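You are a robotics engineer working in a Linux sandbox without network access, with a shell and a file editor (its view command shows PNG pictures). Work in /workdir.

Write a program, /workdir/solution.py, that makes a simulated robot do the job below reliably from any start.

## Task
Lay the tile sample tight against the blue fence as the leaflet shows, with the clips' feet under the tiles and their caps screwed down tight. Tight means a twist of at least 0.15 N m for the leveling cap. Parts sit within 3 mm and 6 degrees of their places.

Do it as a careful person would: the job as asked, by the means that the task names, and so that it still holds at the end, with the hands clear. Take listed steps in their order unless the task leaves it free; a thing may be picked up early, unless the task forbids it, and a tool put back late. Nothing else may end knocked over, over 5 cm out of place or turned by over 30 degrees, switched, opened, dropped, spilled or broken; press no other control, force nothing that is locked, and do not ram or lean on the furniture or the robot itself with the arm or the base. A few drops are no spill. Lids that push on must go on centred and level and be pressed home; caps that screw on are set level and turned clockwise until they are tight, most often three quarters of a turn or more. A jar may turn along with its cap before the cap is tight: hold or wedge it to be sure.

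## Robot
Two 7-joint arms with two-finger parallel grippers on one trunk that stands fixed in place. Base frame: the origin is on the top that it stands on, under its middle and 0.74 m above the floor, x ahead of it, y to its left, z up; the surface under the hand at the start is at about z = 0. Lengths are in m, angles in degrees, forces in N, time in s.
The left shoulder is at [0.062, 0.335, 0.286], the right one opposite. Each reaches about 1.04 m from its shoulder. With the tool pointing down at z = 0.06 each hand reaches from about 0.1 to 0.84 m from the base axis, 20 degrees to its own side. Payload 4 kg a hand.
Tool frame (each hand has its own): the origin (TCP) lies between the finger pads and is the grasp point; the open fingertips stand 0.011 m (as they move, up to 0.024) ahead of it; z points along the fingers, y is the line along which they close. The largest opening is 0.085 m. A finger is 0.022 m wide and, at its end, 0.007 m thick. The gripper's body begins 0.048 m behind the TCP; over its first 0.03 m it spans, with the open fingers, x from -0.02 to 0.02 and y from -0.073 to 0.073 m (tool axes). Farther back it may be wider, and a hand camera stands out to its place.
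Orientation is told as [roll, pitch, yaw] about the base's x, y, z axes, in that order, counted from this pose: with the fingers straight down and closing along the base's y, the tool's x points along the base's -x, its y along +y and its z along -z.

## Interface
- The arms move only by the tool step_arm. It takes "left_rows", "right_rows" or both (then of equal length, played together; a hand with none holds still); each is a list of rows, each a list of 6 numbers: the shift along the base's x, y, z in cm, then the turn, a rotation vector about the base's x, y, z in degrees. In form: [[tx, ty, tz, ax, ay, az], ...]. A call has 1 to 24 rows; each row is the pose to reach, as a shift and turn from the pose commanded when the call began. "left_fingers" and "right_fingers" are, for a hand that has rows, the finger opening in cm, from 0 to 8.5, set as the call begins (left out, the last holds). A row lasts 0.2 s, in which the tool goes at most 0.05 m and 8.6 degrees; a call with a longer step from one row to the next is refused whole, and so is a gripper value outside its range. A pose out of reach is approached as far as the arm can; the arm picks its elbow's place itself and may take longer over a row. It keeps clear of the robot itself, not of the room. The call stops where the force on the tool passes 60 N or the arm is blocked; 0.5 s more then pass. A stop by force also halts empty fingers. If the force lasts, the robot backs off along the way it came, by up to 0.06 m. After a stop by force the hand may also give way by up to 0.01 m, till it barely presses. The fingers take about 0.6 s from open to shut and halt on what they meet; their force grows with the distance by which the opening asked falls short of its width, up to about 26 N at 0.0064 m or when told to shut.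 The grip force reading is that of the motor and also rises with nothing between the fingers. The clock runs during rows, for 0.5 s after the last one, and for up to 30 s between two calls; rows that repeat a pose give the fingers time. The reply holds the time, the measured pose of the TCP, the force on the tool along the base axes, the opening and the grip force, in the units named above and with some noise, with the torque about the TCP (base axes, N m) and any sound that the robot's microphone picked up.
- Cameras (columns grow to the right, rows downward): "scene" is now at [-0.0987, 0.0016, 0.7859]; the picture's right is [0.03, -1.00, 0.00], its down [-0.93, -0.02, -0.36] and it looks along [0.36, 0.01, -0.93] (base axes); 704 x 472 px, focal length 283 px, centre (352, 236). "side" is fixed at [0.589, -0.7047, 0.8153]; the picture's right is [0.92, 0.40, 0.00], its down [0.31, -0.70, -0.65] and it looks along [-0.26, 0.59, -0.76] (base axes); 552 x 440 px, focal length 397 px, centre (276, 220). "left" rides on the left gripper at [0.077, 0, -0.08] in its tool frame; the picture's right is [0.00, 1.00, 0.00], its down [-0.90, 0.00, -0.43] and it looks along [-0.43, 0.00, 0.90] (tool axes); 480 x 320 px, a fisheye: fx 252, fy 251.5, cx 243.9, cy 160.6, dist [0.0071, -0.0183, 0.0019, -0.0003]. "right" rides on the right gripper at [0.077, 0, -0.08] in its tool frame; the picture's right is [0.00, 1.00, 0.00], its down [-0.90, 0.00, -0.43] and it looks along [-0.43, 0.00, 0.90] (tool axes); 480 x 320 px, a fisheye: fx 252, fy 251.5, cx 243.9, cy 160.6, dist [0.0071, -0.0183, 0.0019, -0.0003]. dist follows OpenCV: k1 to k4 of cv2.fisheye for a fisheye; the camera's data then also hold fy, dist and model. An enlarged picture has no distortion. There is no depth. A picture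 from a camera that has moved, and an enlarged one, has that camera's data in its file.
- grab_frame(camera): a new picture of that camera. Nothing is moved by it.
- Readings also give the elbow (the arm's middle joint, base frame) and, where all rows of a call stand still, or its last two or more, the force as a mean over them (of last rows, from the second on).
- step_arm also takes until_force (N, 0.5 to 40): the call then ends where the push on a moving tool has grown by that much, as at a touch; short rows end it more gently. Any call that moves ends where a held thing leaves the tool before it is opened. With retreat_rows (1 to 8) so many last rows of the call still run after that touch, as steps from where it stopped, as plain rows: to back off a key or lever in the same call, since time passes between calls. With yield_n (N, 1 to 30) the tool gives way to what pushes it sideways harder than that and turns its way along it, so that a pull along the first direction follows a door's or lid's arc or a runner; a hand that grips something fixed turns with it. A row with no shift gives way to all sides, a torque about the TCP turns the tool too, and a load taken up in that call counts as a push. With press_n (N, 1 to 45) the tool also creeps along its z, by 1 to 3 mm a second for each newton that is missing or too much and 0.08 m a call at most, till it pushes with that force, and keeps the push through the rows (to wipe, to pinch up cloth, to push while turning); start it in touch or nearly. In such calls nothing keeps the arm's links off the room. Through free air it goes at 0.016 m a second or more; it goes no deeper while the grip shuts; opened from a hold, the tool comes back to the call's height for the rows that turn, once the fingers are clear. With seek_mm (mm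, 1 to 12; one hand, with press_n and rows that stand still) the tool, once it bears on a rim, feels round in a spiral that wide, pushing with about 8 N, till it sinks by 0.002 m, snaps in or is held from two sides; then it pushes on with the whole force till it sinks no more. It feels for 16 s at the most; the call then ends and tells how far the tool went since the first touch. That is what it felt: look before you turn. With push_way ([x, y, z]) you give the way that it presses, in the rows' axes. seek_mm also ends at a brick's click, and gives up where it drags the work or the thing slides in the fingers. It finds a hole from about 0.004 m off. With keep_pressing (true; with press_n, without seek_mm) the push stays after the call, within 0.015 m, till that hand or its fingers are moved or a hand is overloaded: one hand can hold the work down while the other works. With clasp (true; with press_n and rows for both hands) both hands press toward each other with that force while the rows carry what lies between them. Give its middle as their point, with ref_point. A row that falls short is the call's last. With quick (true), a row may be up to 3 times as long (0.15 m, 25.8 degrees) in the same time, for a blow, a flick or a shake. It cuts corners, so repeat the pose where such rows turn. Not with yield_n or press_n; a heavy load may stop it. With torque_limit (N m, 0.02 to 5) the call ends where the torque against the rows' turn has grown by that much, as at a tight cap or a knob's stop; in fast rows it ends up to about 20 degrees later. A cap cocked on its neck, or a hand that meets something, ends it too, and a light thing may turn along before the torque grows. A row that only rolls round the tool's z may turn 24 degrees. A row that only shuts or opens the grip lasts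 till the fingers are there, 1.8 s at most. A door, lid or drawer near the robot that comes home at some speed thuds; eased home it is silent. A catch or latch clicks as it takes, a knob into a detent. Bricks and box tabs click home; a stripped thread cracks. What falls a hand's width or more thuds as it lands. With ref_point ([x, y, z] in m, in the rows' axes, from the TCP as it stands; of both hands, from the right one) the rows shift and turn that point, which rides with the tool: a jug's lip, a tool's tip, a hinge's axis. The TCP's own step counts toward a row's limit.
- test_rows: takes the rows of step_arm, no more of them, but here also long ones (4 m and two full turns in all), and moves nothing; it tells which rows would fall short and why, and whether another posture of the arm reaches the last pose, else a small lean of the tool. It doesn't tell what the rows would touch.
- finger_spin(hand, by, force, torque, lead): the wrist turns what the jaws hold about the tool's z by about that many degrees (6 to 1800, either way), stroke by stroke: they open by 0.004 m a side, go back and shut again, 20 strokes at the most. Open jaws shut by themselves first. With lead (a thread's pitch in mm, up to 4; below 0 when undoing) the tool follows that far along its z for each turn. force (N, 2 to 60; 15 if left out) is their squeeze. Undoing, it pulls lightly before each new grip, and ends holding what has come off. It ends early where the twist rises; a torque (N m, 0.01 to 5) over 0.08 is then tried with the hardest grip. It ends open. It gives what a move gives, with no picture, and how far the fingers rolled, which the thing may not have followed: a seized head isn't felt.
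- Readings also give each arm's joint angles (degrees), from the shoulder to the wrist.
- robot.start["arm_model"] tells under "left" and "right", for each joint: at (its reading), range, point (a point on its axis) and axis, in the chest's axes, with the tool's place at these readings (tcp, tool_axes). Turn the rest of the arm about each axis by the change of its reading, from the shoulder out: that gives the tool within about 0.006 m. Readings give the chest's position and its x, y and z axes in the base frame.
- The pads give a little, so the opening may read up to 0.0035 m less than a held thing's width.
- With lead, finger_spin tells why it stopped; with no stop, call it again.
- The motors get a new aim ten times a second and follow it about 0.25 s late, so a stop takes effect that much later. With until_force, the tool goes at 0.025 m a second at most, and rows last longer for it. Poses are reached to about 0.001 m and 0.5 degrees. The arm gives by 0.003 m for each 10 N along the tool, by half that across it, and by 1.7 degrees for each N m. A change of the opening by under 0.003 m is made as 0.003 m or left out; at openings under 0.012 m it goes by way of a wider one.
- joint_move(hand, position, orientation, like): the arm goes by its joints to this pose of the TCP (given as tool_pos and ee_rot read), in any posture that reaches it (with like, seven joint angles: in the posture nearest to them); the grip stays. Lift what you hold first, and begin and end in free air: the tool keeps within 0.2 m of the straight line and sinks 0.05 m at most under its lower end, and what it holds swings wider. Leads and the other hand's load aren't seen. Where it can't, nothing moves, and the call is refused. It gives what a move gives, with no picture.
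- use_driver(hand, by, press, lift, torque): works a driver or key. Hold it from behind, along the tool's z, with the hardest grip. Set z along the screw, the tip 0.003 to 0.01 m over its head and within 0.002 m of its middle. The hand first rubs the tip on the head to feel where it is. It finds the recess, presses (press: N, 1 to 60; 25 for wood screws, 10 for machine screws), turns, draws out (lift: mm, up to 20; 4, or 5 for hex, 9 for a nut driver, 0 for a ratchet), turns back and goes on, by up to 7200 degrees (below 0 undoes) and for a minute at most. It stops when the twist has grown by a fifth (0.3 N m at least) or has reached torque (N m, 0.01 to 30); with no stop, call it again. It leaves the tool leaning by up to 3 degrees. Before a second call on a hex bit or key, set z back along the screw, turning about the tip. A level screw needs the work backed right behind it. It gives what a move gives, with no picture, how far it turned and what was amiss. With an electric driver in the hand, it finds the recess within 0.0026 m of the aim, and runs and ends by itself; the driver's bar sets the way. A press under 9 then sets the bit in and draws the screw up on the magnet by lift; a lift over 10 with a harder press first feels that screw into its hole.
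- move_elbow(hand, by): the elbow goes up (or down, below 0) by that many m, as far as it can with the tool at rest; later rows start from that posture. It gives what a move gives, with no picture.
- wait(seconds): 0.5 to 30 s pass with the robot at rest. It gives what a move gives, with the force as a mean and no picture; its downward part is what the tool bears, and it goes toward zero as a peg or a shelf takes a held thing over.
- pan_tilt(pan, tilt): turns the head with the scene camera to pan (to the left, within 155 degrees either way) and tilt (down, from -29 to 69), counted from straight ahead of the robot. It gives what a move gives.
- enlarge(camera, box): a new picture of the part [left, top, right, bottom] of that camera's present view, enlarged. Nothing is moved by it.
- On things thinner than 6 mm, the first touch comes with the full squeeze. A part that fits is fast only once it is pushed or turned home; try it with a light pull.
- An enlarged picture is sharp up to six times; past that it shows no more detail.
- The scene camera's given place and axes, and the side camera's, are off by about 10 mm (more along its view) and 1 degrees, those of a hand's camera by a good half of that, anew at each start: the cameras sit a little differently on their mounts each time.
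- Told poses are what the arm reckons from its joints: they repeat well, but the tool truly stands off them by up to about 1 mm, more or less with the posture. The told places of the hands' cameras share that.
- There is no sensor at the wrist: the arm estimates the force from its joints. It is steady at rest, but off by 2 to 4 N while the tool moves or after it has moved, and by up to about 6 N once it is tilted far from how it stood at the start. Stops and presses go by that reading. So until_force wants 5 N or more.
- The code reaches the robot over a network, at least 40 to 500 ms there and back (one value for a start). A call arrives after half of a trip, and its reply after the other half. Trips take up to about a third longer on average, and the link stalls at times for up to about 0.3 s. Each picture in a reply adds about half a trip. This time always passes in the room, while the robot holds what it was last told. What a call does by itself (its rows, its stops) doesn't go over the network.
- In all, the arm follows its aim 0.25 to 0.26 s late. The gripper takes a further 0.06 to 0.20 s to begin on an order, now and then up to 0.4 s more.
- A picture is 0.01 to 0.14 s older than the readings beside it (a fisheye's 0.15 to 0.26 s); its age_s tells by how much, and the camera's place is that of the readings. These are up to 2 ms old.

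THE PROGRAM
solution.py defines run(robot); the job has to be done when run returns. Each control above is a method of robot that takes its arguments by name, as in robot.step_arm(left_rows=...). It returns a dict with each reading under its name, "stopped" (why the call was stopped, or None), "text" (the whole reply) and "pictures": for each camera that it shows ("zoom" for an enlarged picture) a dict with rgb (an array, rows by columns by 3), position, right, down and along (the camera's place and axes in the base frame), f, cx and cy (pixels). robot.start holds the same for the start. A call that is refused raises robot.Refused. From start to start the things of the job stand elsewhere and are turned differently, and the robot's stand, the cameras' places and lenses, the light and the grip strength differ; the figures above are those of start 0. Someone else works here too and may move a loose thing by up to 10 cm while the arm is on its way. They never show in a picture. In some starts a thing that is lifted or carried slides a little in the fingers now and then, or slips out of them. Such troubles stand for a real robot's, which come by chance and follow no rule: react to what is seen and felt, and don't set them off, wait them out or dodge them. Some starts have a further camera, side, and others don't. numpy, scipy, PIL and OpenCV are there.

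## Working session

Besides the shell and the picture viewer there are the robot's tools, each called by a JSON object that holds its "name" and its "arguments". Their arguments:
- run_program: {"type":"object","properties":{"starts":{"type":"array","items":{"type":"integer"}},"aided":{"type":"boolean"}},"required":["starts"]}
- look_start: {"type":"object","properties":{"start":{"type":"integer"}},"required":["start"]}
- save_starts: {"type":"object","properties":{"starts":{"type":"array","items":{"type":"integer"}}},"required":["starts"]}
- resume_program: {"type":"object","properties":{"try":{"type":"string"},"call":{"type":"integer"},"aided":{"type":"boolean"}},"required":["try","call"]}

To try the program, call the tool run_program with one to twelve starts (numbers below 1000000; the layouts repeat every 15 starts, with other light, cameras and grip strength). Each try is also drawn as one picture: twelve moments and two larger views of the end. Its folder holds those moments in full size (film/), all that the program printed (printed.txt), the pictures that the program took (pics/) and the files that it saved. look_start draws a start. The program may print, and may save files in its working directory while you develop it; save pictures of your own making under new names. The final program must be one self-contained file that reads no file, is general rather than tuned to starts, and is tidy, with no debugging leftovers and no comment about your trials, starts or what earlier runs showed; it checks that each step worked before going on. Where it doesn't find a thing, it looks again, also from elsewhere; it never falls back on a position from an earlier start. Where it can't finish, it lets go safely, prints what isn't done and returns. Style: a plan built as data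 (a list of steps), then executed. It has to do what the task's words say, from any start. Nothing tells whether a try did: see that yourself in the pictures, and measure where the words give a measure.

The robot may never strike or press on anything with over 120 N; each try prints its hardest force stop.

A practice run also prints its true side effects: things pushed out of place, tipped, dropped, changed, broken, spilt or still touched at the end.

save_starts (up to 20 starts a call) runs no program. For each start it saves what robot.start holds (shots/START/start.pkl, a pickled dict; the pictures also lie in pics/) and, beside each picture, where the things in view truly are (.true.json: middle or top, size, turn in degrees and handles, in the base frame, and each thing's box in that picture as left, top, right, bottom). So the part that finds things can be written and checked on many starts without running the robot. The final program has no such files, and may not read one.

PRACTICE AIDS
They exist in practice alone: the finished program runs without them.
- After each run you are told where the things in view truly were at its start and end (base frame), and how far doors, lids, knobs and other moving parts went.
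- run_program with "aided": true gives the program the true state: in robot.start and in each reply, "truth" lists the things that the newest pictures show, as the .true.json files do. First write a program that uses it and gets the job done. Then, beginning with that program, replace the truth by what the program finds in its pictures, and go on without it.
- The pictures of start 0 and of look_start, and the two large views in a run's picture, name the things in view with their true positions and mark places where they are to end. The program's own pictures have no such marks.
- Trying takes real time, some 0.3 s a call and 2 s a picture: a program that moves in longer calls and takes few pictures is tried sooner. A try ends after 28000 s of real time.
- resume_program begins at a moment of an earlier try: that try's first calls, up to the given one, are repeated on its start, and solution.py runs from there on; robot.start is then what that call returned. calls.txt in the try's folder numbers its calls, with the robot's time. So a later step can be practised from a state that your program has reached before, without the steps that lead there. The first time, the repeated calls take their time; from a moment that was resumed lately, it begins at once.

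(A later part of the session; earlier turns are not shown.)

```bash
cd /workdir && cat src/50_bench.py
```

```text
# ---------------------------------------------------------------------------- the robot's bench

# A point of the board to look at, the tool's height and the angle of the last joint.
CALIBRATION_VIEWS = [*(((0.05, 0.08, 0), 0.22, roll) for roll in (-110, 0, 110)),
                     ((-0.01, 0.245, 0), 0.095, 110), ((0.014, 0.008, 0), 0.095, 110),
                     ((0.014, 0.008, 0), 0.095, -50), ((0.1775, -0.01, 0), 0.095, -110)]


def on_board(board, points, margin=0.0):
    """Whether any of the points is over the bed."""
    low, high = np.transpose(BED)
    points = apply(inv(board), points)[..., :2]
    return ((points > low - margin) & (points < high + margin)).all(-1).any()


def offsets(place, pose):
    """How far each corner of a part in this pose is out from its place, along x and along y."""
    ends = corners(place.kind.bounds) * place.kind.is_tile
    return (apply(aligned(pose, 180), ends) - apply(place.pose, ends))[:, :2]


def as_laid(place, pose):
    """The pose set level, if a part in it only needs pushing or screwing to be at this place; else None."""
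    kind, middle = place.kind, apply(pose, place.kind.middle)
    z = middle[2] - kind.middle[2]
    level = flat(*middle[:2], z if kind is CAP else place.z, wrap(heading(pose), kind.period))
    low, high = offsets(place, level).min(0), offsets(place, level).max(0)
    if kind is CAP:
        fits = np.hypot(*high) < 0.004 and z < THREAD_START + 0.004
    elif kind is CLIP:
        fits = -0.003 < high[0] < 0.035 and abs(high[1]) < 0.003 and abs(z - place.z) < 0.002
    else:
        fits = low.min() > -0.0025 and high[0] < 0.07 and high[1] < 0.15 and abs(z - place.z) < 0.0022
    return level if fits and abs(heading(level)) < (12 if kind is CLIP else 25) and pose[2, 2] > 0.99 else None


class Bench:
    """What the robot knows of its table, and how it looks at it and gets about over it."""

    def __init__(self, robot):
        self.robot = robot
        self.arms = [Arm(robot, side) for side in SIDES]
        self.board = None
        self.leaflet = self.table = None        # in the board's frame
        self.loose = []                         # the parts that are yet to be laid
        self.laid = {}                          # place -> its part's pose in the board's frame
        self.missing = []                       # parts to look for, in the poses last known

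    def parts(self, board):
        return self.loose + [Part(place.kind, board @ pose) for place, pose in self.laid.items()]

    def count(self, kind):
        return sum(part.kind is kind for part in self.parts(self.board))

    def next_place(self, kind):
        return min((place for place in PLACES if place.kind is kind), key=lambda place: place in self.laid)

    def lose(self, thing, complaint):
        """Gives up what is known of a loose part, or of the part at a place. Returns the setback to raise."""
        if thing in self.laid:
            thing = Part(thing.kind, self.board @ self.laid.pop(thing))
        self.loose = [part for part in self.loose if part is not thing]
        self.missing.append(thing)
        return Setback(f"the {thing.kind.name} {complaint}")

    # Getting about

    def outline_of_table(self):
        return apply(self.board, self.table)[:, :2]

    def obstacles(self, arm, without=()):
        board = self.board if arm.board is None else arm.board
        clouds = [part.cloud for part in self.loose if part not in without]
        clouds += [apply(board @ pose, place.kind.cloud) for place, pose in self.laid.items() if place not in without]
        return Obstacles(arm.side, board, board @ self.leaflet, self.outline_of_table(), clouds)

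    def effort(self, arm, poses):
        """A measure of how far and how awkward each pose is for this arm."""
        poses = np.reshape(poses, (-1, 4, 4))
        posture = Posture(arm.side, poses)
        swap = any(not other.parked for other in self.arms if other is not arm)
        across = np.maximum(0, -SIDES[arm.side] * poses[:, 1, 3] - 0.08)
        return (posture.strain + np.linalg.norm(poses[:, :3, 3] - arm.pose[:3, 3], axis=1)
                + abs(posture.joints[:, 6] - arm.joints[6]) / 400 + 0.5 * swap + 5 * across)

    def by_ease(self, options):
        """Sorts (drawback, arm, pose, ...) options, drops those out of reach, and leaves off the drawback."""
        costs = np.array([option[0] for option in options], float)
        for arm in self.arms:
            own = [i for i, option in enumerate(options) if option[1] is arm]
            if own:
                costs[own] += self.effort(arm, [options[i][2] for i in own])
        return [options[i][1:] for i in np.argsort(costs)[:np.isfinite(costs).sum()]]

    def route(self, arm, goal, gap):
        """A free path that the arm can follow, or None."""
        arm.mend_posture()
        paths = routes(self.obstacles(arm), arm.pose, goal, gap, arm.load)
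        return next(filter(arm.can_follow, itertools.islice(paths, 6)), None)

    def travel(self, arm, goal, gap=None):
        """Takes a hand to a pose through free air, with the other one out of the way."""
        for other in self.arms:
            if other is not arm:
                self.park(other)
        if gap is not None and abs(gap - arm.gap) > 0.003:
            arm.rise()
        path = self.route(arm, goal, max(arm.gap, gap or 0))
        if path is None and not arm.parked and not arm.load:
            self.park(arm)
            path = self.route(arm, goal, max(arm.gap, gap or 0))
        if path is None:
            raise Setback(f"the {arm.side} hand has no free way")
        arm.follow(path, gap)

    def park(self, arm):
        """Takes a hand out of the way of the other one and of the head's view."""
        if not arm.parked:
            goal = parking_pose(arm.side)
            path = self.route(arm, goal, arm.gap) if self.leaflet is not None else None
            if path:
                arm.follow(path)
            else:
                arm.withdraw(goal)
            if arm.is_twisted():
                arm.withdraw(goal)
            arm.mend_posture()
            arm.parked = True

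    # Looking

    def view_point(self, point, height, arms=None, yaws=range(0, 360, 20), roll=None, unlike=()):
        """Brings a hand's camera to where it has a good view of the point. Returns the arm."""
        options = []
        for arm in arms or self.arms:
            stands = list(itertools.product(yaws, (0.2, 0.45, -0.1), (0, 0.4, -0.4, 0.8, -0.8), (1, 1.5)))
            poses = [flat(*point[:2], height * up, yaw) @ shift(back * height, aside * height) @ DOWN
                     for yaw, back, aside, up in stands]
            _, back, aside, up = np.transpose(stands)
            drawbacks = 2 * abs(back - 0.2) + 2 * abs(aside) + up
            if roll is not None:
                drawbacks += abs(Posture(arm.side, poses).joints[:, 6] - roll) / 60
            for view in unlike:
                distances = np.linalg.norm((poses @ arm.camera)[:, :2, 3] - view.origin[:2], axis=1)
                drawbacks += 4 * ramp(-distances, -0.16, 0.0)
            options += [(drawback, arm, pose) for drawback, pose in zip(drawbacks, poses)]
        obstacles = functools.cache(self.obstacles)
        for arm, pose in self.by_ease(options):
            if obstacles(arm).room([pose], WIDE_OPEN) > 0.012:
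                self.travel(arm, pose, WIDE_OPEN)
                return arm
        raise Setback("no hand can look there")

    def overview(self, pan=0):
        """A picture of the whole table from the head, set right by the board's screws."""
        for arm in self.arms:
            self.park(arm)
        self.robot.pan_tilt(pan=pan, tilt=68)
        view = View(self.robot.grab_frame(camera="scene")["pictures"]["scene"], np.eye(4))
        known = any(arm.board is not None for arm in self.arms)
        board = self.board if known else find_board(view)
        if board is None:
            raise Setback("the blue fence is not in sight")
        middle = apply(board, BOARD_MIDDLE)
        frame = view.frame(middle, 0.24 * view.focal[0] / np.linalg.norm(middle - view.origin))
        close = View(self.robot.enlarge(camera="scene", box=frame)["pictures"]["zoom"], np.eye(4))
        close.set_table_colour(view.set_table_colour(table_colour([view], board)))
        screws = find_screws(close, board)
        if len(screws) < 3:
            raise Setback("the screws of the fence are not in sight")
        mount, self.board, _ = solve_mount([(close, screws)], board, view.origin, known)
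        view.correct(mount)
        hull = find_table(view, self.board)
        self.table = apply(inv(self.board), np.c_[hull, np.zeros(len(hull))])
        self.leaflet = inv(self.board) @ find_leaflet(view, self.board)
        return view

    def calibrate(self, arm):
        """Learns how a hand's camera truly sits, and where the board is, from views of the screws."""
        board, views = self.board, []
        for spot, height, roll in CALIBRATION_VIEWS:
            self.view_point(apply(board, spot), height, [arm], roll=roll)
            views.append(arm.picture())
            if height > 0.15:
                arm.table_colour = table_colour(views, board)
            for view in views:
                view.set_table_colour(arm.table_colour)
            sightings = [(view, find_screws(view, board)) for view in views]
            if sum(len(found) for _, found in sightings) >= 6:
                arm.mount, board, miss = solve_mount(sightings, self.board, arm.camera[:3, 3])
        if sum(bool(found) for _, found in sightings) < len(views) - 2 or miss > 0.001:
            raise Setback(f"the {arm.side} camera doesn't show the fence's screws well")
        self.board = arm.board = board

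    def note_parts(self, view, middle, half):
        """Brings the list of standing parts up to date with a picture. Returns those that it shows."""
        view.hide([apply(self.board @ self.leaflet, LEAFLET_HULL)], grow=3)
        standing = [part for part in self.loose if part.stands]
        view = view.without(part for part in self.loose if not part.stands)
        seen = []
        for found in find_parts(view, middle, half, standing):
            if on_board(self.board, found.cloud, -0.008) or within(self.outline_of_table(), found.middle) < 0:
                continue
            same = [part for part in standing if part.kind is found.kind and part not in seen
                    and apart(part.pose, found.pose) < 0.9 * min(part.kind.size[:2])]
            part = min(same, key=lambda p: apart(p.pose, found.pose), default=found)
            part.pose = aligned(found.pose, part.kind.period, heading(part.pose))
            seen.append(part)
        self.loose = seen + [part for part in self.loose if part not in seen and not is_gone(view, part)]
        return seen

    def look(self, arm, part):
        """Looks at the parts round a standing one. Returns those that show."""
        view = arm.picture(part.middle, 240) if part.kind is CREAM else arm.picture()
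        return self.note_parts(view, part.middle, 0.2)

    def strange_spots(self, view, kind):
        """Where a picture shows a kind's colour that none of the known parts accounts for, the largest first."""
        view = view.without(part for part in self.parts(self.board) if part.kind is kind)
        spots = sorted(colour_spots(view, kind, 0.020), key=lambda spot: -spot[1])
        return [point for point, area in spots if 0.15 < area / np.prod(kind.size[:2]) < 4
                and within(self.outline_of_table(), point) > 0]

    def study(self, arm, kind, point):
        """A picture of a spot, without the things that could be taken for a part of this kind there."""
        view = arm.picture() if kind.is_tile else arm.picture(point, 105)
        view.hide([apply(self.board @ self.leaflet, LEAFLET_HULL)])
        return view.without(part for part in self.parts(arm.board) if part.kind is kind or not part.kind.is_tile)

    def note_drifting(self, arm, view, kind, point):
        """Notes a clip or cap that lies on its side in this picture and is still on the move. True if there is one."""
        first = find_lying(view, kind, point)
        before = Part(kind, first.pose)
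        if first.agreement < 0.55 or colour_share(view, before) < 0.8 or on_board(self.board, before.cloud, -0.004):
            return False
        arm.wait_till(view.time + 3.0)
        later = self.study(arm, kind, point)
        after = Part(kind, fit([later], kind, first.pose, doubt=0.010).pose)
        way = after.middle - before.middle
        if np.linalg.norm(way) > 0.0012:
            self.loose.append(Part(kind, after.pose, way / (later.time - view.time), later.time))
        return np.linalg.norm(way) > 0.0012

    def examine(self, kind, point):
        """Looks at a spot from three sides, and notes the part that lies there, however it does."""
        arms, views = self.arms, []
        for _ in range(3):
            arms = [self.view_point(point, 0.14 if kind.is_tile else 0.11, arms, unlike=views)]
            views.append(self.study(arms[0], kind, point))
            if len(views) == 1 and not kind.is_tile and self.note_drifting(arms[0], views[0], kind, point):
                return
        result = locate(views, kind, point)
        if result.agreement < 0.55 or result.in_sight < 0.25:
            return
        free = [place for place in PLACES if place not in self.laid]
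        for place in (p for p in free if p.kind is kind and (p is free[0] or kind is CAP)):
            pose = as_laid(place, inv(arms[0].board) @ result.pose)
            if pose is not None:
                self.laid[place] = pose
                return
        part = Part(kind, result.pose)
        if part.pose[2, 2] > 0.99 and part.middle[2] < kind.middle[2] + 0.0025:
            part.pose = fit(views, kind, flat(*part.middle[:2], 0, heading(part.pose)), doubt=0.003).pose
        self.loose.append(part)

    def take_stock(self, point):
        """Finds out anew how the parts round a point lie."""
        def in_plain_sight(part):
            return (np.linalg.norm(part.middle - point) < 0.12
                    and view.read(view.clear, view.project(part.cloud)).mean() > 0.8)

        view = self.view_point(point, 0.19).picture()
        known = list(self.loose)
        seen = self.note_parts(view, point, 0.25)
        self.loose = [part for part in self.loose if part in known and (part in seen or not in_plain_sight(part))]
        for kind in KINDS:
            for spot in self.strange_spots(view, kind):
                if (np.linalg.norm(spot - point) < 0.22 and (self.count(kind) < NEEDED[kind] or not kind.is_tile)
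                        and any(np.linalg.norm(spot - s) < 0.01 for s in self.strange_spots(view, kind))):
                    self.examine(kind, spot)

    def search(self, kind, wanted):
        """Looks till so many parts of a kind are known: from the head, then with the hands where the
        head sees that colour and where it sees least."""
        middle, patch = apply(self.board, BOARD_MIDDLE), filled((-0.07, 0.07), (-0.07, 0.07), (0, 0), 0.02)
        grid = [spot for spot in middle * [1, 1, 0] + filled((-0.6, 0.6), (-0.6, 0.6), (0, 0), 0.15)
                if within(self.outline_of_table(), spot) > 0.02 and apply(inv(self.board @ self.leaflet), spot)[0] > 0]
        for blind_spots in (3, len(grid), 0):
            view = self.overview()
            self.note_parts(view, middle, 0.7)
            grid.sort(key=lambda spot: view.read(view.likeness("table"), view.project(spot + patch)).mean())
            for spot in self.strange_spots(view, kind)[:4] + grid[:blind_spots]:
                if self.count(kind) < wanted:
                    with contextlib.suppress(Setback):
                        self.take_stock(spot)
            if self.count(kind) >= wanted:
                return
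        raise Trouble(f"no {kind.name} is to be found where a hand can take it")

    def find_missing(self):
        while self.missing:
            part = self.missing[-1]
            with contextlib.suppress(Setback):
                self.take_stock(part.middle * [1, 1, 0])
            if self.count(part.kind) < NEEDED[part.kind]:
                self.search(part.kind, NEEDED[part.kind])
            self.missing.pop()

    def hide_laid(self, view, arm, kinds):
        """Leaves the laid clips' stems or the laid caps out of a picture's measurements."""
        view.hide([apply(arm.board @ pose, np.vstack(place.kind.pieces[-1 - (place.kind is CAP):])[::3])
                   for place, pose in self.laid.items() if place.kind in kinds], grow=4)

    def measure(self, place, view, arm, model=None, freedoms=ON_A_LEVEL):
        """Updates a laid part's pose from a picture. False if it doesn't show there."""
        model = model or place.kind
        result = fit([view], model, arm.board @ self.laid[place], freedoms, doubt=0.005)
        if result.good:
            self.laid[place] = inv(arm.board) @ result.pose
        return result.good
```

```bash
cd /workdir && ls runs/048_start307/pics/*.png | xargs -n1 basename | tr '\n' ' '; echo; cat dev/mont.py; cat src/20_vision.py
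```

```text
000_left.png 000_right.png 000_scene.png 000_side.png 013_scene.png 014_zoom.png 018_left.png 022_left.png 026_left.png 029_left.png 033_left.png 037_left.png 040_left.png 048_right.png 052_right.png 056_right.png 059_right.png 064_right.png 068_right.png 071_right.png 077_scene.png 078_zoom.png 082_left.png 084_left.png 091_left.png 116_left.png 120_left.png 122_left.png 130_left.png 154_left.png 158_left.png 160_zoom.png 167_zoom.png 186_zoom.png 189_left.png 192_zoom.png 198_zoom.png 210_zoom.png 213_zoom.png 216_zoom.png 224_zoom.png 248_left.png 252_left.png 254_zoom.png 260_zoom.png 272_zoom.png 275_left.png 277_zoom.png 284_zoom.png 296_zoom.png 299_left.png 301_left.png 307_left.png 334_right.png 341_left.png 343_left.png 353_left.png 356_left.png 360_left.png 364_left.png 369_scene.png 370_zoom.png 373_left.png 376_left.png 379_left.png 382_left.png 385_left.png 389_left.png 393_left.png 396_left.png 399_left.png 404_right.png 408_scene.png 409_zoom.png 412_left.png 415_left.png 418_left.png 421_left.png 425_left.png 429_left.png 433_left.png 436_left.png 439_left.png 444_right.png 449_left.png 453_left.png 456_left.png 459_left.png 462_left.png 466_left.png 469_left.png 474_left.png 477_left.png 480_left.png 483_left.png 486_left.png 491_right.png 495_right.png 499_right.png 505_left.png 508_left.png 511_left.png 514_left.png 517_left.png 525_right.png 528_right.png 531_right.png 534_right.png 538_right.png 541_right.png 546_right.png 552_right.png 559_left.png 565_right.png 568_right.png 572_right.png 577_left.png 582_right.png 587_left.png 590_left.png 594_left.png 599_left.png 605_right.png 608_right.png 612_scene.png 613_zoom.png 616_left.png 619_left.png 622_left.png 625_left.png 
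import sys,cv2,numpy as np,pickle
def mont(ims,out,cols=3,w=None):
    if w: ims=[cv2.resize(i,(w,int(i.shape[0]*w/i.shape[1])),interpolation=cv2.INTER_AREA if w<i.shape[1] else cv2.INTER_CUBIC) for i in ims]
    H=max(i.shape[0] for i in ims); W=max(i.shape[1] for i in ims)
    rows=(len(ims)+cols-1)//cols
    M=np.zeros((rows*H,cols*W,3),np.uint8)
    for k,i in enumerate(ims): M[k//cols*H:k//cols*H+i.shape[0],k%cols*W:k%cols*W+i.shape[1]]=i
    cv2.imwrite(out,M)
def lab(im,t):
    im=np.ascontiguousarray(im).copy(); cv2.putText(im,str(t),(4,16),0,.5,(255,0,255),1,cv2.LINE_AA); return im
if __name__=='__main__':
    L=pickle.load(open(sys.argv[1],'rb'))
    idx=eval(sys.argv[2]) if len(sys.argv)>2 else range(len(L))
    mont([lab(L[i]['pic']['rgb'][:,:,::-1],f"{i} {L[i]['tag']}") for i in idx],'v/a.png',int(sys.argv[3]) if len(sys.argv)>3 else 3,int(sys.argv[4]) if len(sys.argv)>4 else None)


# --------------------------------------------------------------------------------------- vision

USUAL_TABLE_COLOUR = np.array([119.0, 105.0, 83.0])


def ramp(value, low, high):
    return np.clip((value - low) / (high - low), 0, 1).astype(np.float32)


def core(tint):
    """Blur spreads a strong tint. This is one where it has about half of its strength nearby, or more."""
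    return ramp(tint / np.maximum(cv2.dilate(tint, np.ones((5, 5), np.uint8)), 1e-3), 0.2, 0.6)


def nudge(change, about):
    """The small motion [x, y, z, rotation vector] about a point."""
    return shift(*(about + change[:3])) @ turn(*change[3:]) @ shift(*-np.asarray(about))


class View:
    """A picture and the camera that took it. The camera sits on a carrier, a hand or the head."""

    def __init__(self, picture, carrier, told=None, time=0.0):
        self.rgb = picture["rgb"].astype(np.float32)
        self.carrier = carrier
        self.time = time - picture.get("age_s", 0.0)
        self.told = self.told_pose(picture) if told is None else told
        self.focal = np.array([picture["f"], picture.get("fy", picture["f"])], float)
        self.centre = np.array([picture["cx"], picture["cy"]], float) - 0.5
        self.dist = picture.get("dist")
        self.clear = np.ones(self.rgb.shape[:2], np.float32)
        self.set_table_colour(USUAL_TABLE_COLOUR)
        self.correct(np.eye(4))

    @staticmethod
    def told_pose(picture):
        pose = shift(*picture["position"])
        u, _, v = np.linalg.svd(np.array([picture["right"], picture["down"], picture["along"]]).T)
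        pose[:3, :3] = u @ v
        return pose

    def set_table_colour(self, colour):
        self.table_colour, self.maps = colour, {}
        return colour

    def correct(self, mount):
        """Allows for the camera's error of mounting, a small motion in the carrier's frame."""
        self.pose = self.carrier @ mount @ inv(self.carrier) @ self.told
        self.origin = self.pose[:3, 3]
        return self

    def bend(self, angle):
        return 1 + sum(k * angle ** (2 * i + 2) for i, k in enumerate(self.dist))

    def project(self, points):
        local = (np.asarray(points, float) - self.origin) @ self.pose[:3, :3]
        if self.dist is None:
            return local[..., :2] / np.maximum(local[..., 2:], 1e-3) * self.focal + self.centre
        radius = np.maximum(np.linalg.norm(local[..., :2], axis=-1, keepdims=True), 1e-9)
        angle = np.minimum(np.arctan2(radius, local[..., 2:]), 1.5)
        return local[..., :2] * angle * self.bend(angle) / radius * self.focal + self.centre

    def on_plane(self, pixels, z):
        """Where the rays through these pixels meet the height z."""
        m = (np.asarray(pixels, float) - self.centre) / self.focal
        depth = np.ones(m.shape[:-1] + (1,))
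        if self.dist is not None:
            angle = radius = np.maximum(np.linalg.norm(m, axis=-1, keepdims=True), 1e-9)
            for _ in range(6):
                angle = radius / self.bend(angle)
            m, depth = m * np.sin(angle) / radius, np.cos(angle)
        rays = np.concatenate([m, depth], -1) @ self.pose[:3, :3].T
        return self.origin + rays * (z - self.origin[2]) / np.minimum(rays[..., 2:], -1e-3)

    def frame(self, point, half):
        """A box inside the picture that reaches `half` pixels round a point, if it can."""
        size = np.array(self.rgb.shape[1::-1])
        half = np.minimum(half, size / 2)
        middle = np.clip(self.project(point), half, size - half)
        return np.r_[middle - half, middle + half].round().astype(int).tolist()

    def read(self, image, pixels):
        """The image's values at these pixels; zero outside the picture."""
        shape = pixels.shape[:-1]
        grid = np.clip(pixels, -9, 9000).astype(np.float32).reshape(-1, shape[-1], 2)
        if len(grid) > 30000:
            grid = grid.reshape(shape[0], -1, 2)
        values = cv2.remap(image, grid[..., 0], grid[..., 1], cv2.INTER_LINEAR)
        return values.reshape(shape + image.shape[2:])

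    def silhouette(self, bodies, grow=0):
        """The mask of the pixels that these convex bodies cover."""
        mask = np.zeros(self.clear.shape, np.uint8)
        for body in bodies:
            a, b = np.triu_indices(len(body))
            mix = np.linspace(0, 1, 7)[:, None, None]
            points = (mix * body[a] + (1 - mix) * body[b]).reshape(-1, 3)
            points = points[(points - self.origin) @ self.pose[:3, 2] > 0.01]
            if len(points) > 2:
                pixels = np.clip(self.project(points), -5000, 5000).round().astype(np.int32)
                cv2.fillConvexPoly(mask, cv2.convexHull(pixels), 1)
        return cv2.dilate(mask, np.ones((2 * grow + 1,) * 2, np.uint8))

    def hide(self, bodies, grow=2):
        """Leaves out of all measurements what lies behind these bodies."""
        self.clear = self.clear * (1 - self.silhouette(bodies, grow))
        return self

    def scale(self, point):
        """The size of a pixel at this point."""
        return np.linalg.norm(point - self.origin) / self.focal[0]

    def without(self, parts):
        """The same picture with these parts left out of all measurements."""
        view = copy.copy(self)
        for part in parts:
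            view.hide(part.bodies, int(np.ceil(0.003 / self.scale(part.middle))))
        return view

    def likeness(self, colour):
        """How much each pixel has this colour, from 0 to 1, judged against the table's colour."""
        if not self.maps:
            smooth = cv2.GaussianBlur(self.rgb, (0, 0), 0.7)
            r, g, b = np.moveaxis(smooth / self.table_colour + 0.04, -1, 0)
            total, red, yellow = r + g + b, r - np.maximum(g, b), np.minimum(r, g) - b
            warm, cool = np.log(r / g), np.log(b / g)
            lit = ramp(total, 0.55, 0.8)
            self.maps = {
                "red": ramp(red / total, 0.05, 0.14),
                "yellow": ramp(yellow / total, 0.04, 0.13),
                "green": ramp(-warm, 0.12, 0.20) * ramp(-cool, -0.36, -0.28) * lit,
                "blue": ramp(cool - warm, 0.55, 0.80) * ramp(cool, 0.33, 0.45),
                "cream": (ramp(total, 3.3, 3.9) * ramp(cool, 0.04, 0.10) * ramp(-cool, -0.34, -0.27)
                          * ramp(warm, -0.22, -0.15)),
                "table": ramp(-abs(warm), -0.09, -0.05) * ramp(-abs(cool), -0.13, -0.08) * lit}
            self.maps["sharp red"] = self.maps["red"] * core(red)
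            self.maps["sharp yellow"] = self.maps["yellow"] * core(yellow)
        return self.maps[colour]


class TopView:
    """A square of a level plane, drawn as seen from straight above."""

    def __init__(self, view, middle, half, z, cell=0.004):
        self.view, self.cell = view, cell
        self.corner = np.asarray(middle[:2]) - half
        steps = np.arange(int(2 * half / cell)) * cell
        x, y = np.meshgrid(self.corner[0] + steps, self.corner[1] + steps)
        self.pixels = view.project(np.dstack([x, y, np.full_like(x, z)]))
        self.clear = view.read(view.clear, self.pixels)

    def draw(self, colour):
        return self.view.read(self.view.likeness(colour), self.pixels) * self.clear

    def point(self, cell):
        return self.corner + np.asarray(cell) * self.cell

    def stencil(self, rectangles, yaw, half, grow=0.0):
        """The (x range, y range) rectangles, turned about the middle of a square image."""
        n = int(half / self.cell)
        image = np.zeros((2 * n + 1,) * 2, np.uint8)
        for xs, ys in rectangles:
            points = box((xs[0] - grow, xs[1] + grow), (ys[0] - grow, ys[1] + grow), [0])
            cells = apply(turn(z=yaw), points[[0, 1, 3, 2]])[:, :2] / self.cell + n
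            cv2.fillConvexPoly(image, (cells * 16).round().astype(np.int32), 1, shift=4)
        return image.astype(np.float32)

    def match(self, colour, rectangles, yaws, least):
        """Yields, the best first, the (x, y, yaw) where the rectangles have that colour and
        their surroundings don't."""
        image = self.draw(colour)
        half = max(np.hypot(x, y) for xs, ys in rectangles for x in xs for y in ys) + 0.03

        def mean(kernel):
            kernel = kernel / kernel.sum()
            seen = cv2.filter2D(self.clear, -1, kernel, borderType=cv2.BORDER_CONSTANT)
            total = cv2.filter2D(image, -1, kernel, borderType=cv2.BORDER_CONSTANT)
            return total / np.maximum(seen, 0.6)

        best, best_yaw = np.zeros_like(image), np.zeros_like(image)
        for yaw in yaws if image.sum() > 50 else []:
            inner, near, far = (self.stencil(rectangles, yaw, half, g) for g in (-0.003, 0.002, 0.014))
            score = mean(inner) - mean(far - near)
            best_yaw[score > best] = yaw
            best = np.maximum(best, score)
        while best.max() > least:
            row, column = np.unravel_index(best.argmax(), best.shape)
            yaw = best_yaw[row, column]
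            yield (*self.point([column, row]), yaw)
            taken = self.stencil(rectangles, yaw, half, 0.02)
            rows, columns = np.nonzero(taken)
            best[np.clip(rows + row - len(taken) // 2, 0, len(best) - 1),
                 np.clip(columns + column - len(taken) // 2, 0, len(best) - 1)] = 0


def outline(view, pieces, pose, spacing):
    """Points on the outline of convex pieces, in their own frame, and its normals in the picture."""
    toward = apply(pose, np.vstack(pieces).mean(0)) - view.origin
    aim = Rotation.align_vectors([[0, 0, 1]], [toward])[0].as_matrix()

    def flatten(points):
        local = (apply(pose, points) - view.origin) @ aim.T
        return (local[:, :2] / np.maximum(local[:, 2:], 1e-3)).astype(np.float32)

    rims = [p[cv2.convexHull(flatten(p) * 1000, returnPoints=False)[:, 0]] for p in pieces]
    points, ahead = [], []
    for rim in rims:
        ends = np.roll(rim, -1, 0)
        lengths = np.linalg.norm(ends - rim, axis=1)
        marks = np.arange(spacing / 2, lengths.sum(), spacing)
        edge = np.searchsorted(np.cumsum(lengths), marks)
        way = (ends - rim)[edge] / lengths[edge, None]
        samples = ends[edge] - way * (np.cumsum(lengths)[edge] - marks)[:, None]
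        free = np.ones(len(samples), bool)
        for other in (r for r in rims if r is not rim):
            a = flatten(other)
            side, offset = np.roll(a, -1, 0) - a, flatten(samples)[:, None] - a
            free &= (side[:, 0] * offset[..., 1] - side[:, 1] * offset[..., 0]).min(1) < 0
        points.append(samples[free])
        ahead.append(samples[free] + way[free] * 1e-4)
    points, ahead = np.vstack(points), np.vstack(ahead)
    tangents = view.project(apply(pose, ahead)) - view.project(apply(pose, points))
    tangents /= np.maximum(np.linalg.norm(tangents, axis=1, keepdims=True), 1e-9)
    return points, tangents[:, ::-1] * [1, -1]


def find_edges(view, kind, pixels, normals, reach, size):
    """Looks for the part's edge along each normal, up to `reach` pixels of this size either way.

    Returns the offsets, which points have an edge, and which could be seen at all."""
    steps = np.arange(-reach - 1.5, reach + 1.6, 0.5)
    lines = pixels[:, None] + steps[None, :, None] * normals[:, None]
    clear = view.read(view.clear, lines) > 0.99
    if kind.is_tile:
        # The glaze is even, so its edge is the first marked change on the way out.
        profile = np.log(view.read(view.rgb, lines) + 25)
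        profile = cv2.GaussianBlur(profile, (7, 1), 1.2)
        change = profile[:, 4:] - profile[:, :-4]
        grey = change.mean(-1, keepdims=True)
        slope = np.linalg.norm(2.5 * (change - grey) + 0.6 * grey, axis=-1) * clear[:, 4:]
        strong = slope >= np.maximum(0.07, 0.35 * slope.max(1, keepdims=True))
        strong &= np.maximum.accumulate(view.read(view.likeness(kind.colour), lines), axis=1)[:, :-4] > 0.3
    else:
        tint = view.likeness(kind.colour if size > 0.002 else "sharp " + kind.colour)
        profile = cv2.GaussianBlur(view.read(tint, lines), (5, 1), 0.8)
        slope = (profile[:, :-4] - profile[:, 4:]) * clear[:, 4:]
        rank = slope * np.exp(-0.5 * (steps[2:-2] / (reach + 1)) ** 2)
        strong = (slope > 0.25) & (rank >= 0.85 * rank.max(1, keepdims=True))
    peak = strong[:, 1:-1] & (slope[:, 1:-1] >= slope[:, :-2]) & (slope[:, 1:-1] > slope[:, 2:])
< truncated lines 267-292 >
...ize, about its
    middle and in the base's axes. `doubt` is how far off the outline may be at first."""
    middle = apply(pose, kind.middle)
    amounts = np.zeros(len(freedoms))
    spacing = 0.005 if kind.is_tile else 0.0015

    def moved(values):
        return nudge(values @ freedoms, middle) @ pose

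    result = Fit(pose)
    for reach in np.geomspace(doubt, min(doubt, 0.0012), 6):
        now = moved(amounts)
        rates, misses, close, seen, ends = [], [], [], [], []
        for view in views:
            size = view.scale(middle)
            points, normals = outline(view, kind.pieces, now, spacing)
            if kind.veiled:
                shown = ((points < kind.veiled[0]) | (points > kind.veiled[1])).any(1)
                points, normals = points[shown], normals[shown]
            pixels = view.project(apply(now, points))
            offsets, found, visible = find_edges(view, kind, pixels, normals, max(2, round(reach / size)), size)
            unit = max(1.0, 0.00025 / size)
            rate = [((view.project(apply(moved(amounts + 0.01 * e), points)) - pixels) * normals).sum(1)
                    for e in np.eye(len(amounts))]
            rates.append(np.transpose(rate)[found] * 100 / unit)
            misses.append(offsets[found] / unit)
            close.append((found & (abs(offsets) < max(1.3, 0.0008 / size)))[visible])
            seen.append(visible)
            ends.append(np.trunc(points[visible, 1] / kind.pieces[0][:, 1].max() * 1.001))
        rates, misses = np.vstack(rates), np.concatenate(misses)
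        if len(misses) < 8:
            return Fit(now)
        step = np.zeros(len(amounts))
        for _ in range(8):
            left = misses - rates @ step
            weights = 0.3 / (1 + (left / max(0.5, np.median(abs(left)))) ** 2)
            step = np.linalg.solve((rates.T * weights) @ rates + np.eye(len(step)),
                                   (rates.T * weights) @ misses - amounts)
        amounts = amounts + step
        close, ends = np.concatenate(close), np.concatenate(ends)
        result = Fit(moved(amounts), close.sum() / max(1, len(close)), np.concatenate(seen).mean())
        if kind.is_tile and not any(close[ends == end].sum() > max(3, 0.6 * (ends == end).sum()) for end in (-1, 1)):
            result.agreement = 0.0      # the long sides alone don't tell where a tile is
    return result


class Patch:
    """The largest patch of a kind's colour that a picture shows near a point."""

    WAYS = lathe((1.0, 0.0), sides=12)[:, :2].T

    def __init__(self, view, kind, point):
        self.view, self.scale = view, view.scale(point)
        mask = (view.likeness(kind.colour) * view.clear > 0.5).astype(np.uint8)
        distance = cv2.distanceTransform(1 - mask, cv2.DIST_L2, 3) * self.scale
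        self.distance = np.minimum(distance, np.where(view.clear > 0.5, 0.03, 0.002)).astype(np.float32)
        labels = cv2.connectedComponents(cv2.morphologyEx(mask, cv2.MORPH_OPEN, np.ones((3, 3), np.uint8)))[1]
        pixels, labels = np.argwhere(labels)[:, ::-1], labels[labels > 0]
        near = np.linalg.norm(pixels - view.project(point), axis=1) * self.scale < 0.025 + kind.size[1] / 4
        own = pixels[labels == np.bincount(labels[near], minlength=1).argmax()]
        self.extent = (own @ self.WAYS).max(0, initial=-np.inf)

    def mismatch(self, bodies):
        """For each set of points, how far it strays from the colour and falls short of covering the patch."""
        pixels = self.view.project(bodies)
        astray = self.view.read(self.distance - 0.002, pixels).mean(1) + 0.002
        return astray + np.maximum(0, self.extent - (pixels @ self.WAYS).max(1)).mean(1) * self.scale / 2


def locate(views, kind, point, climbers=200):
    """Fits a part that lies near a point, in any way, to pictures from several sides.

    Many poses wander toward where they match its patch of colour; the best are fitted to the edges."""
    def mismatch(turns, middles):
        points = (body - kind.middle) @ turns.as_matrix().transpose(0, 2, 1) + middles[:, None]
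        return sum(patch.mismatch(points) for patch in patches) + np.maximum(0, -points[..., 2].min(1) - 0.002)

    def checked(pose):
        """Each picture may be off a little by itself."""
        fits = [fit([view], kind, pose, ANY_WAY[:3] / 8, doubt=0.002) for view in views]
        return Fit(pose, np.mean([f.agreement for f in fits]), np.mean([f.in_sight for f in fits]))

    random, patches = np.random.default_rng(0), [Patch(view, kind, point) for view in views]
    inner = filled(*np.transpose(kind.pieces[0][[0, -1]]), 0.025) if kind.is_tile else kind.cloud[::3]
    body = np.vstack([inner] + [piece[::1 + 2 * (len(piece) > 8)] for piece in kind.pieces])
    turns = Rotation.from_rotvec(random.uniform(-np.pi, np.pi, (climbers, 3)) * (UP if kind.is_tile else 1))
    middles = point + random.normal(0, kind.size[1] / 5, (climbers, 3)) * [1, 1, 0.1]
    best = mismatch(turns, middles)
    for size in np.geomspace(1, 0.05, 150):
        steps = random.normal(0, size, (2, climbers, 3)) * (random.random((2, climbers, 3)) < 0.5)
        new_turns = Rotation.from_rotvec(steps[0] * (0.2 if kind.is_tile else 0.7)) * turns
        new_middles = middles + steps[1] * 0.012
        new = mismatch(new_turns, new_middles)
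        turns = Rotation.from_quat(np.where((new < best)[:, None], new_turns.as_quat(), turns.as_quat()))
        middles, best = np.where((new < best)[:, None], new_middles, middles), np.minimum(new, best)
    poses = []
    for i in np.argsort(best)[:climbers // 3]:
        pose = shift(*middles[i]) @ turn(*turns[i].as_rotvec(degrees=True)) @ shift(*-kind.middle)
        if len(poses) < 5 and all(cKDTree(apply(p, body)).query(apply(pose, body))[0].max() > 0.008 for p in poses):
            poses.append(pose)
    fits = [checked(fit(views, kind, pose, ANY_WAY, doubt=0.004).pose) for pose in poses]
    fits += [] if kind.is_tile else [checked(fit(views, kind, find_lying(views[0], kind, point).pose).pose)]
    return max(fits, key=lambda f: f.agreement * f.in_sight)


def colour_share(view, part):
    """The share of the part's silhouette that shows its colour."""
    mask = view.silhouette(part.bodies) * view.clear
    return (view.likeness(part.kind.colour) * mask).sum() / max(1.0, mask.sum())


def common_colour(views, points):
    """The colour of the tint that one camera's pictures show most often at these points."""
    colours = np.vstack([v.read(v.rgb * v.clear[..., None], v.project(points)) for v in views])
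    colours = colours[colours.min(1) > 20]
    if len(colours) < 30:
        return views[0].table_colour
    tints = np.log(colours / colours[:, 1:2])
    usual = tints[cKDTree(tints).query_ball_point(tints, 0.04, return_length=True).argmax()]
    return np.median(colours[np.linalg.norm(tints - usual, axis=1) < 0.08], axis=0)


def find_board(view):
    """The board's rough pose from its L of blue fences, or None."""
    top = TopView(view, (0.3, 0.0), 0.75, FENCE_TOP, cell=0.005)
    about_middle = [tuple(np.subtract(r, m) for r, m in zip(fence, BOARD_MIDDLE)) for fence in FENCES]
    for colour in (USUAL_TABLE_COLOUR, common_colour([view], filled((0.1, 0.6), (-0.45, 0.45), (0, 0), 0.015))):
        view.set_table_colour(colour)
        for x, y, yaw in top.match("blue", about_middle, np.arange(0, 360, 3), 0.6):
            return flat(x, y, 0, yaw) @ shift(*-BOARD_MIDDLE[:2])
    return None


def find_screws(view, board):
    """The fence's white screws in a picture, as (index, pixel) pairs."""
    blue = (view.likeness("blue") > 0.5).astype(np.uint8)
    contours, nesting = cv2.findContours(blue, cv2.RETR_CCOMP, cv2.CHAIN_APPROX_NONE)
    spots = []
    for contour, links in zip(contours, nesting[0] if contours else []):
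        if links[3] < 0 or len(contour) < 8:
            continue
        across = np.ptp(view.on_plane(contour[:, 0], FENCE_TOP), axis=0)[:2]
        mask = cv2.drawContours(np.zeros_like(blue), [contour], -1, 1, -1)
        red = view.rgb[..., 0]
        low = np.median(red[cv2.dilate(mask, np.ones((5, 5), np.uint8)) > mask])
        high = red[mask > 0].max()
        if across.min() > 0.004 and across.max() < 0.018 and high > low + 35:
            moments = cv2.moments(mask * np.clip((red - low) / (high - low) - 0.2, 0, 0.6))
            spots.append([moments["m10"] / moments["m00"], moments["m01"] / moments["m00"]])
    if not spots:
        return []
    errors = view.on_plane(spots, FENCE_TOP)[:, None, :2] - apply(board, SCREWS)[:, :2]
    near = errors[np.linalg.norm(errors, axis=-1) < (0.05 if len(spots) > 1 else 0.012)]
    groups = [np.argwhere(np.linalg.norm(errors - e, axis=-1) < 0.016) for e in near]
    best = max(groups, key=len, default=[])
    return [(screw, np.array(spots[spot])) for spot, screw in best] if len(best) >= min(2, len(spots)) else []


def solve_mount(sightings, board, pivot, board_is_known=False):
    """A camera's error of mounting and the board's pose, from (view, screws) pairs.

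    Returns them and the typical miss, in metres on the board."""
    usual = np.array([0.007] * 3 + [0.8] * 3 + [0.03, 0.03, 3.0]) * np.r_[[1] * 6, [not board_is_known] * 3]

    def unpack(x):
        x = x * usual
        return nudge(x[:6], pivot), board @ flat(x[6], x[7], 0, x[8])

    def misses(x):
        mount, pose = unpack(x)
        screws = apply(pose, SCREWS)
        return np.concatenate([(view.correct(mount).on_plane(pixel, FENCE_TOP) - screws[i])[:2]
                               for view, found in sightings for i, pixel in found])

    x = least_squares(lambda x: np.r_[misses(x) / 0.0004, x / 2], np.zeros(9), loss="soft_l1").x
    return (*unpack(x), np.median(abs(misses(x))))


def table_colour(views, board):
    """The table's colour as one camera shows it, from a band around the board."""
    band = filled((-0.02, 0.28), (-0.10, 0.36), (0, 0), 0.01)
    return common_colour(views, apply(board, band[(band[:, 0] > 0.24) | (abs(band[:, 1] - BOARD_MIDDLE[1]) > 0.19)]))


def find_table(view, board):
    """The corners of the part of the table that the picture shows."""
    middle = apply(board, BOARD_MIDDLE)
    top = TopView(view, middle, 0.9, 0.0, cell=0.008)
    mask = cv2.morphologyEx((top.draw("table") > 0.5).astype(np.uint8), cv2.MORPH_OPEN, np.ones((6, 6)))
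    _, labels, stats, _ = cv2.connectedComponentsWithStats(mask)
    large = 1 + np.flatnonzero(stats[1:, cv2.CC_STAT_AREA] > 0.25 * stats[1:, cv2.CC_STAT_AREA].max(initial=0))
    points = np.vstack([top.point(np.argwhere(np.isin(labels, large))[:, ::-1]), middle[:2]])
    return cv2.convexHull(points.astype(np.float32))[:, 0]


def find_leaflet(view, board):
    """The leaflet's pose: where the table shows just outside its outline and not inside it."""
    def border(margin):
        up = np.linspace(0.05, 0.5, 10)
        sides = [np.c_[-LEAFLET_LEAN * up, np.full(10, s * (LEAFLET_WIDTH / 2 + margin)), LEAFLET_HEIGHT * up]
                 for s in (-1, 1)]
        return np.vstack(sides + [box([margin], np.linspace(-0.2, 0.2, 20), [0.0])])

    places = apply(board, filled((-0.25, -0.02), (-0.15, 0.40), (0, 0), 0.006))
    best = (-np.inf, None)
    for yaw in heading(board) + np.arange(-45, 46, 1.5):
        outer, inner = (view.read(view.likeness("table"),
                                  view.project(places[:, None] + apply(turn(z=yaw), border(m)))).mean(1)
                        for m in (0.007, -0.007))
        score = outer - inner
        if score.max() > best[0]:
            best = (score.max(), flat(*places[score.argmax()], yaw))
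    return best[1]


def guess_tiles(view, kind, middle, half):
    top = TopView(view, middle, half, kind.size[2])
    rectangle = tuple((-s / 2, s / 2) for s in kind.size[:2])
    found = top.match(kind.colour, [rectangle], np.arange(0, 180, 5), 0.5)
    return [[flat(x, y, 0, yaw)] for x, y, yaw in itertools.islice(found, 6)]


def colour_spots(view, kind, z):
    """Yields the middle, taken to be at the height z, and the area of each patch of a kind's colour."""
    mask = (view.likeness(kind.colour) * view.clear > 0.5).astype(np.uint8)
    mask = cv2.morphologyEx(mask, cv2.MORPH_OPEN if kind.is_tile else cv2.MORPH_CLOSE, np.ones((3, 3), np.uint8))
    _, _, stats, middles = cv2.connectedComponentsWithStats(mask)
    for area, pixel in zip(stats[1:, cv2.CC_STAT_AREA], middles[1:]):
        point = view.on_plane(pixel, z)
        yield point, area * view.scale(point) ** 2


def guess_small_parts(view, kind):
    return [[flat(*point[:2], 0, yaw) for yaw in np.arange(0, kind.period, 30)]
            for point, area in colour_spots(view, kind, 0.011) if 0.0003 < area < 0.003]


def find_lying(view, kind, point):
    """Fits a clip or cap that lies on its side on the table, near a point."""
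    def on_spot(pose):
        pixels = np.argwhere(view.silhouette(Part(kind, pose).bodies))[:, ::-1]
        return shift(*spot - view.on_plane(pixels.mean(0), spot[2])) @ pose if len(pixels) else pose

    spot = min((spot for spot, area in colour_spots(view, kind, 0.008) if area > 0.0002),
               key=lambda spot: np.linalg.norm(spot - point), default=point)
    fits = []
    for about in np.eye(3)[:2]:
        side = min((kind.grounded(turn(*about * angle) @ shift(*-kind.middle)) for angle in range(90, 115)),
                   key=lambda pose: apply(pose, kind.middle)[2])
        fits += [fit([view], kind, on_spot(flat(*spot[:2], 0, yaw) @ side), doubt=0.005) for yaw in range(0, 360, 15)]
    return max(fits, key=lambda f: f.agreement * f.in_sight * colour_share(view, Part(kind, f.pose)) ** 2)


def stands_on_table(view, part):
    """Whether the table shows around the part."""
    body = [apply(part.pose, corners(part.kind.bounds))]
    ring = (view.silhouette(body, round(0.016 / view.scale(part.middle))) - view.silhouette(body, 1)) * view.clear
    return (view.likeness("table") * ring).sum() > 0.25 * ring.sum()


def is_gone(view, part):
    """Whether the bare table shows where the part was."""
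    pixels = view.project(part.cloud)
    return (view.read(view.likeness("table") * view.clear, pixels) > 0.5).mean() > 0.7


def find_parts(view, middle, half, known):
    """The parts that stand on the table within `half` of a point."""
    parts = []
    for kind in KINDS:
        guesses = guess_tiles(view, kind, middle, half + 0.1) if kind.is_tile else guess_small_parts(view, kind)
        guesses += [[part.pose] for part in known if part.kind is kind]
        for poses in guesses:
            if (np.linalg.norm(poses[0][:2, 3] - middle[:2]) > half
                    or any(p.kind is kind and apart(p.pose, poses[0]) < 0.02 for p in parts)):
                continue
            best = max((fit([view], kind, pose) for pose in poses), key=lambda f: f.agreement)
            part = Part(kind, best.pose)
            if best.good and colour_share(view, part) > 0.45 and stands_on_table(view, part):
                parts.append(part)
    return parts
```

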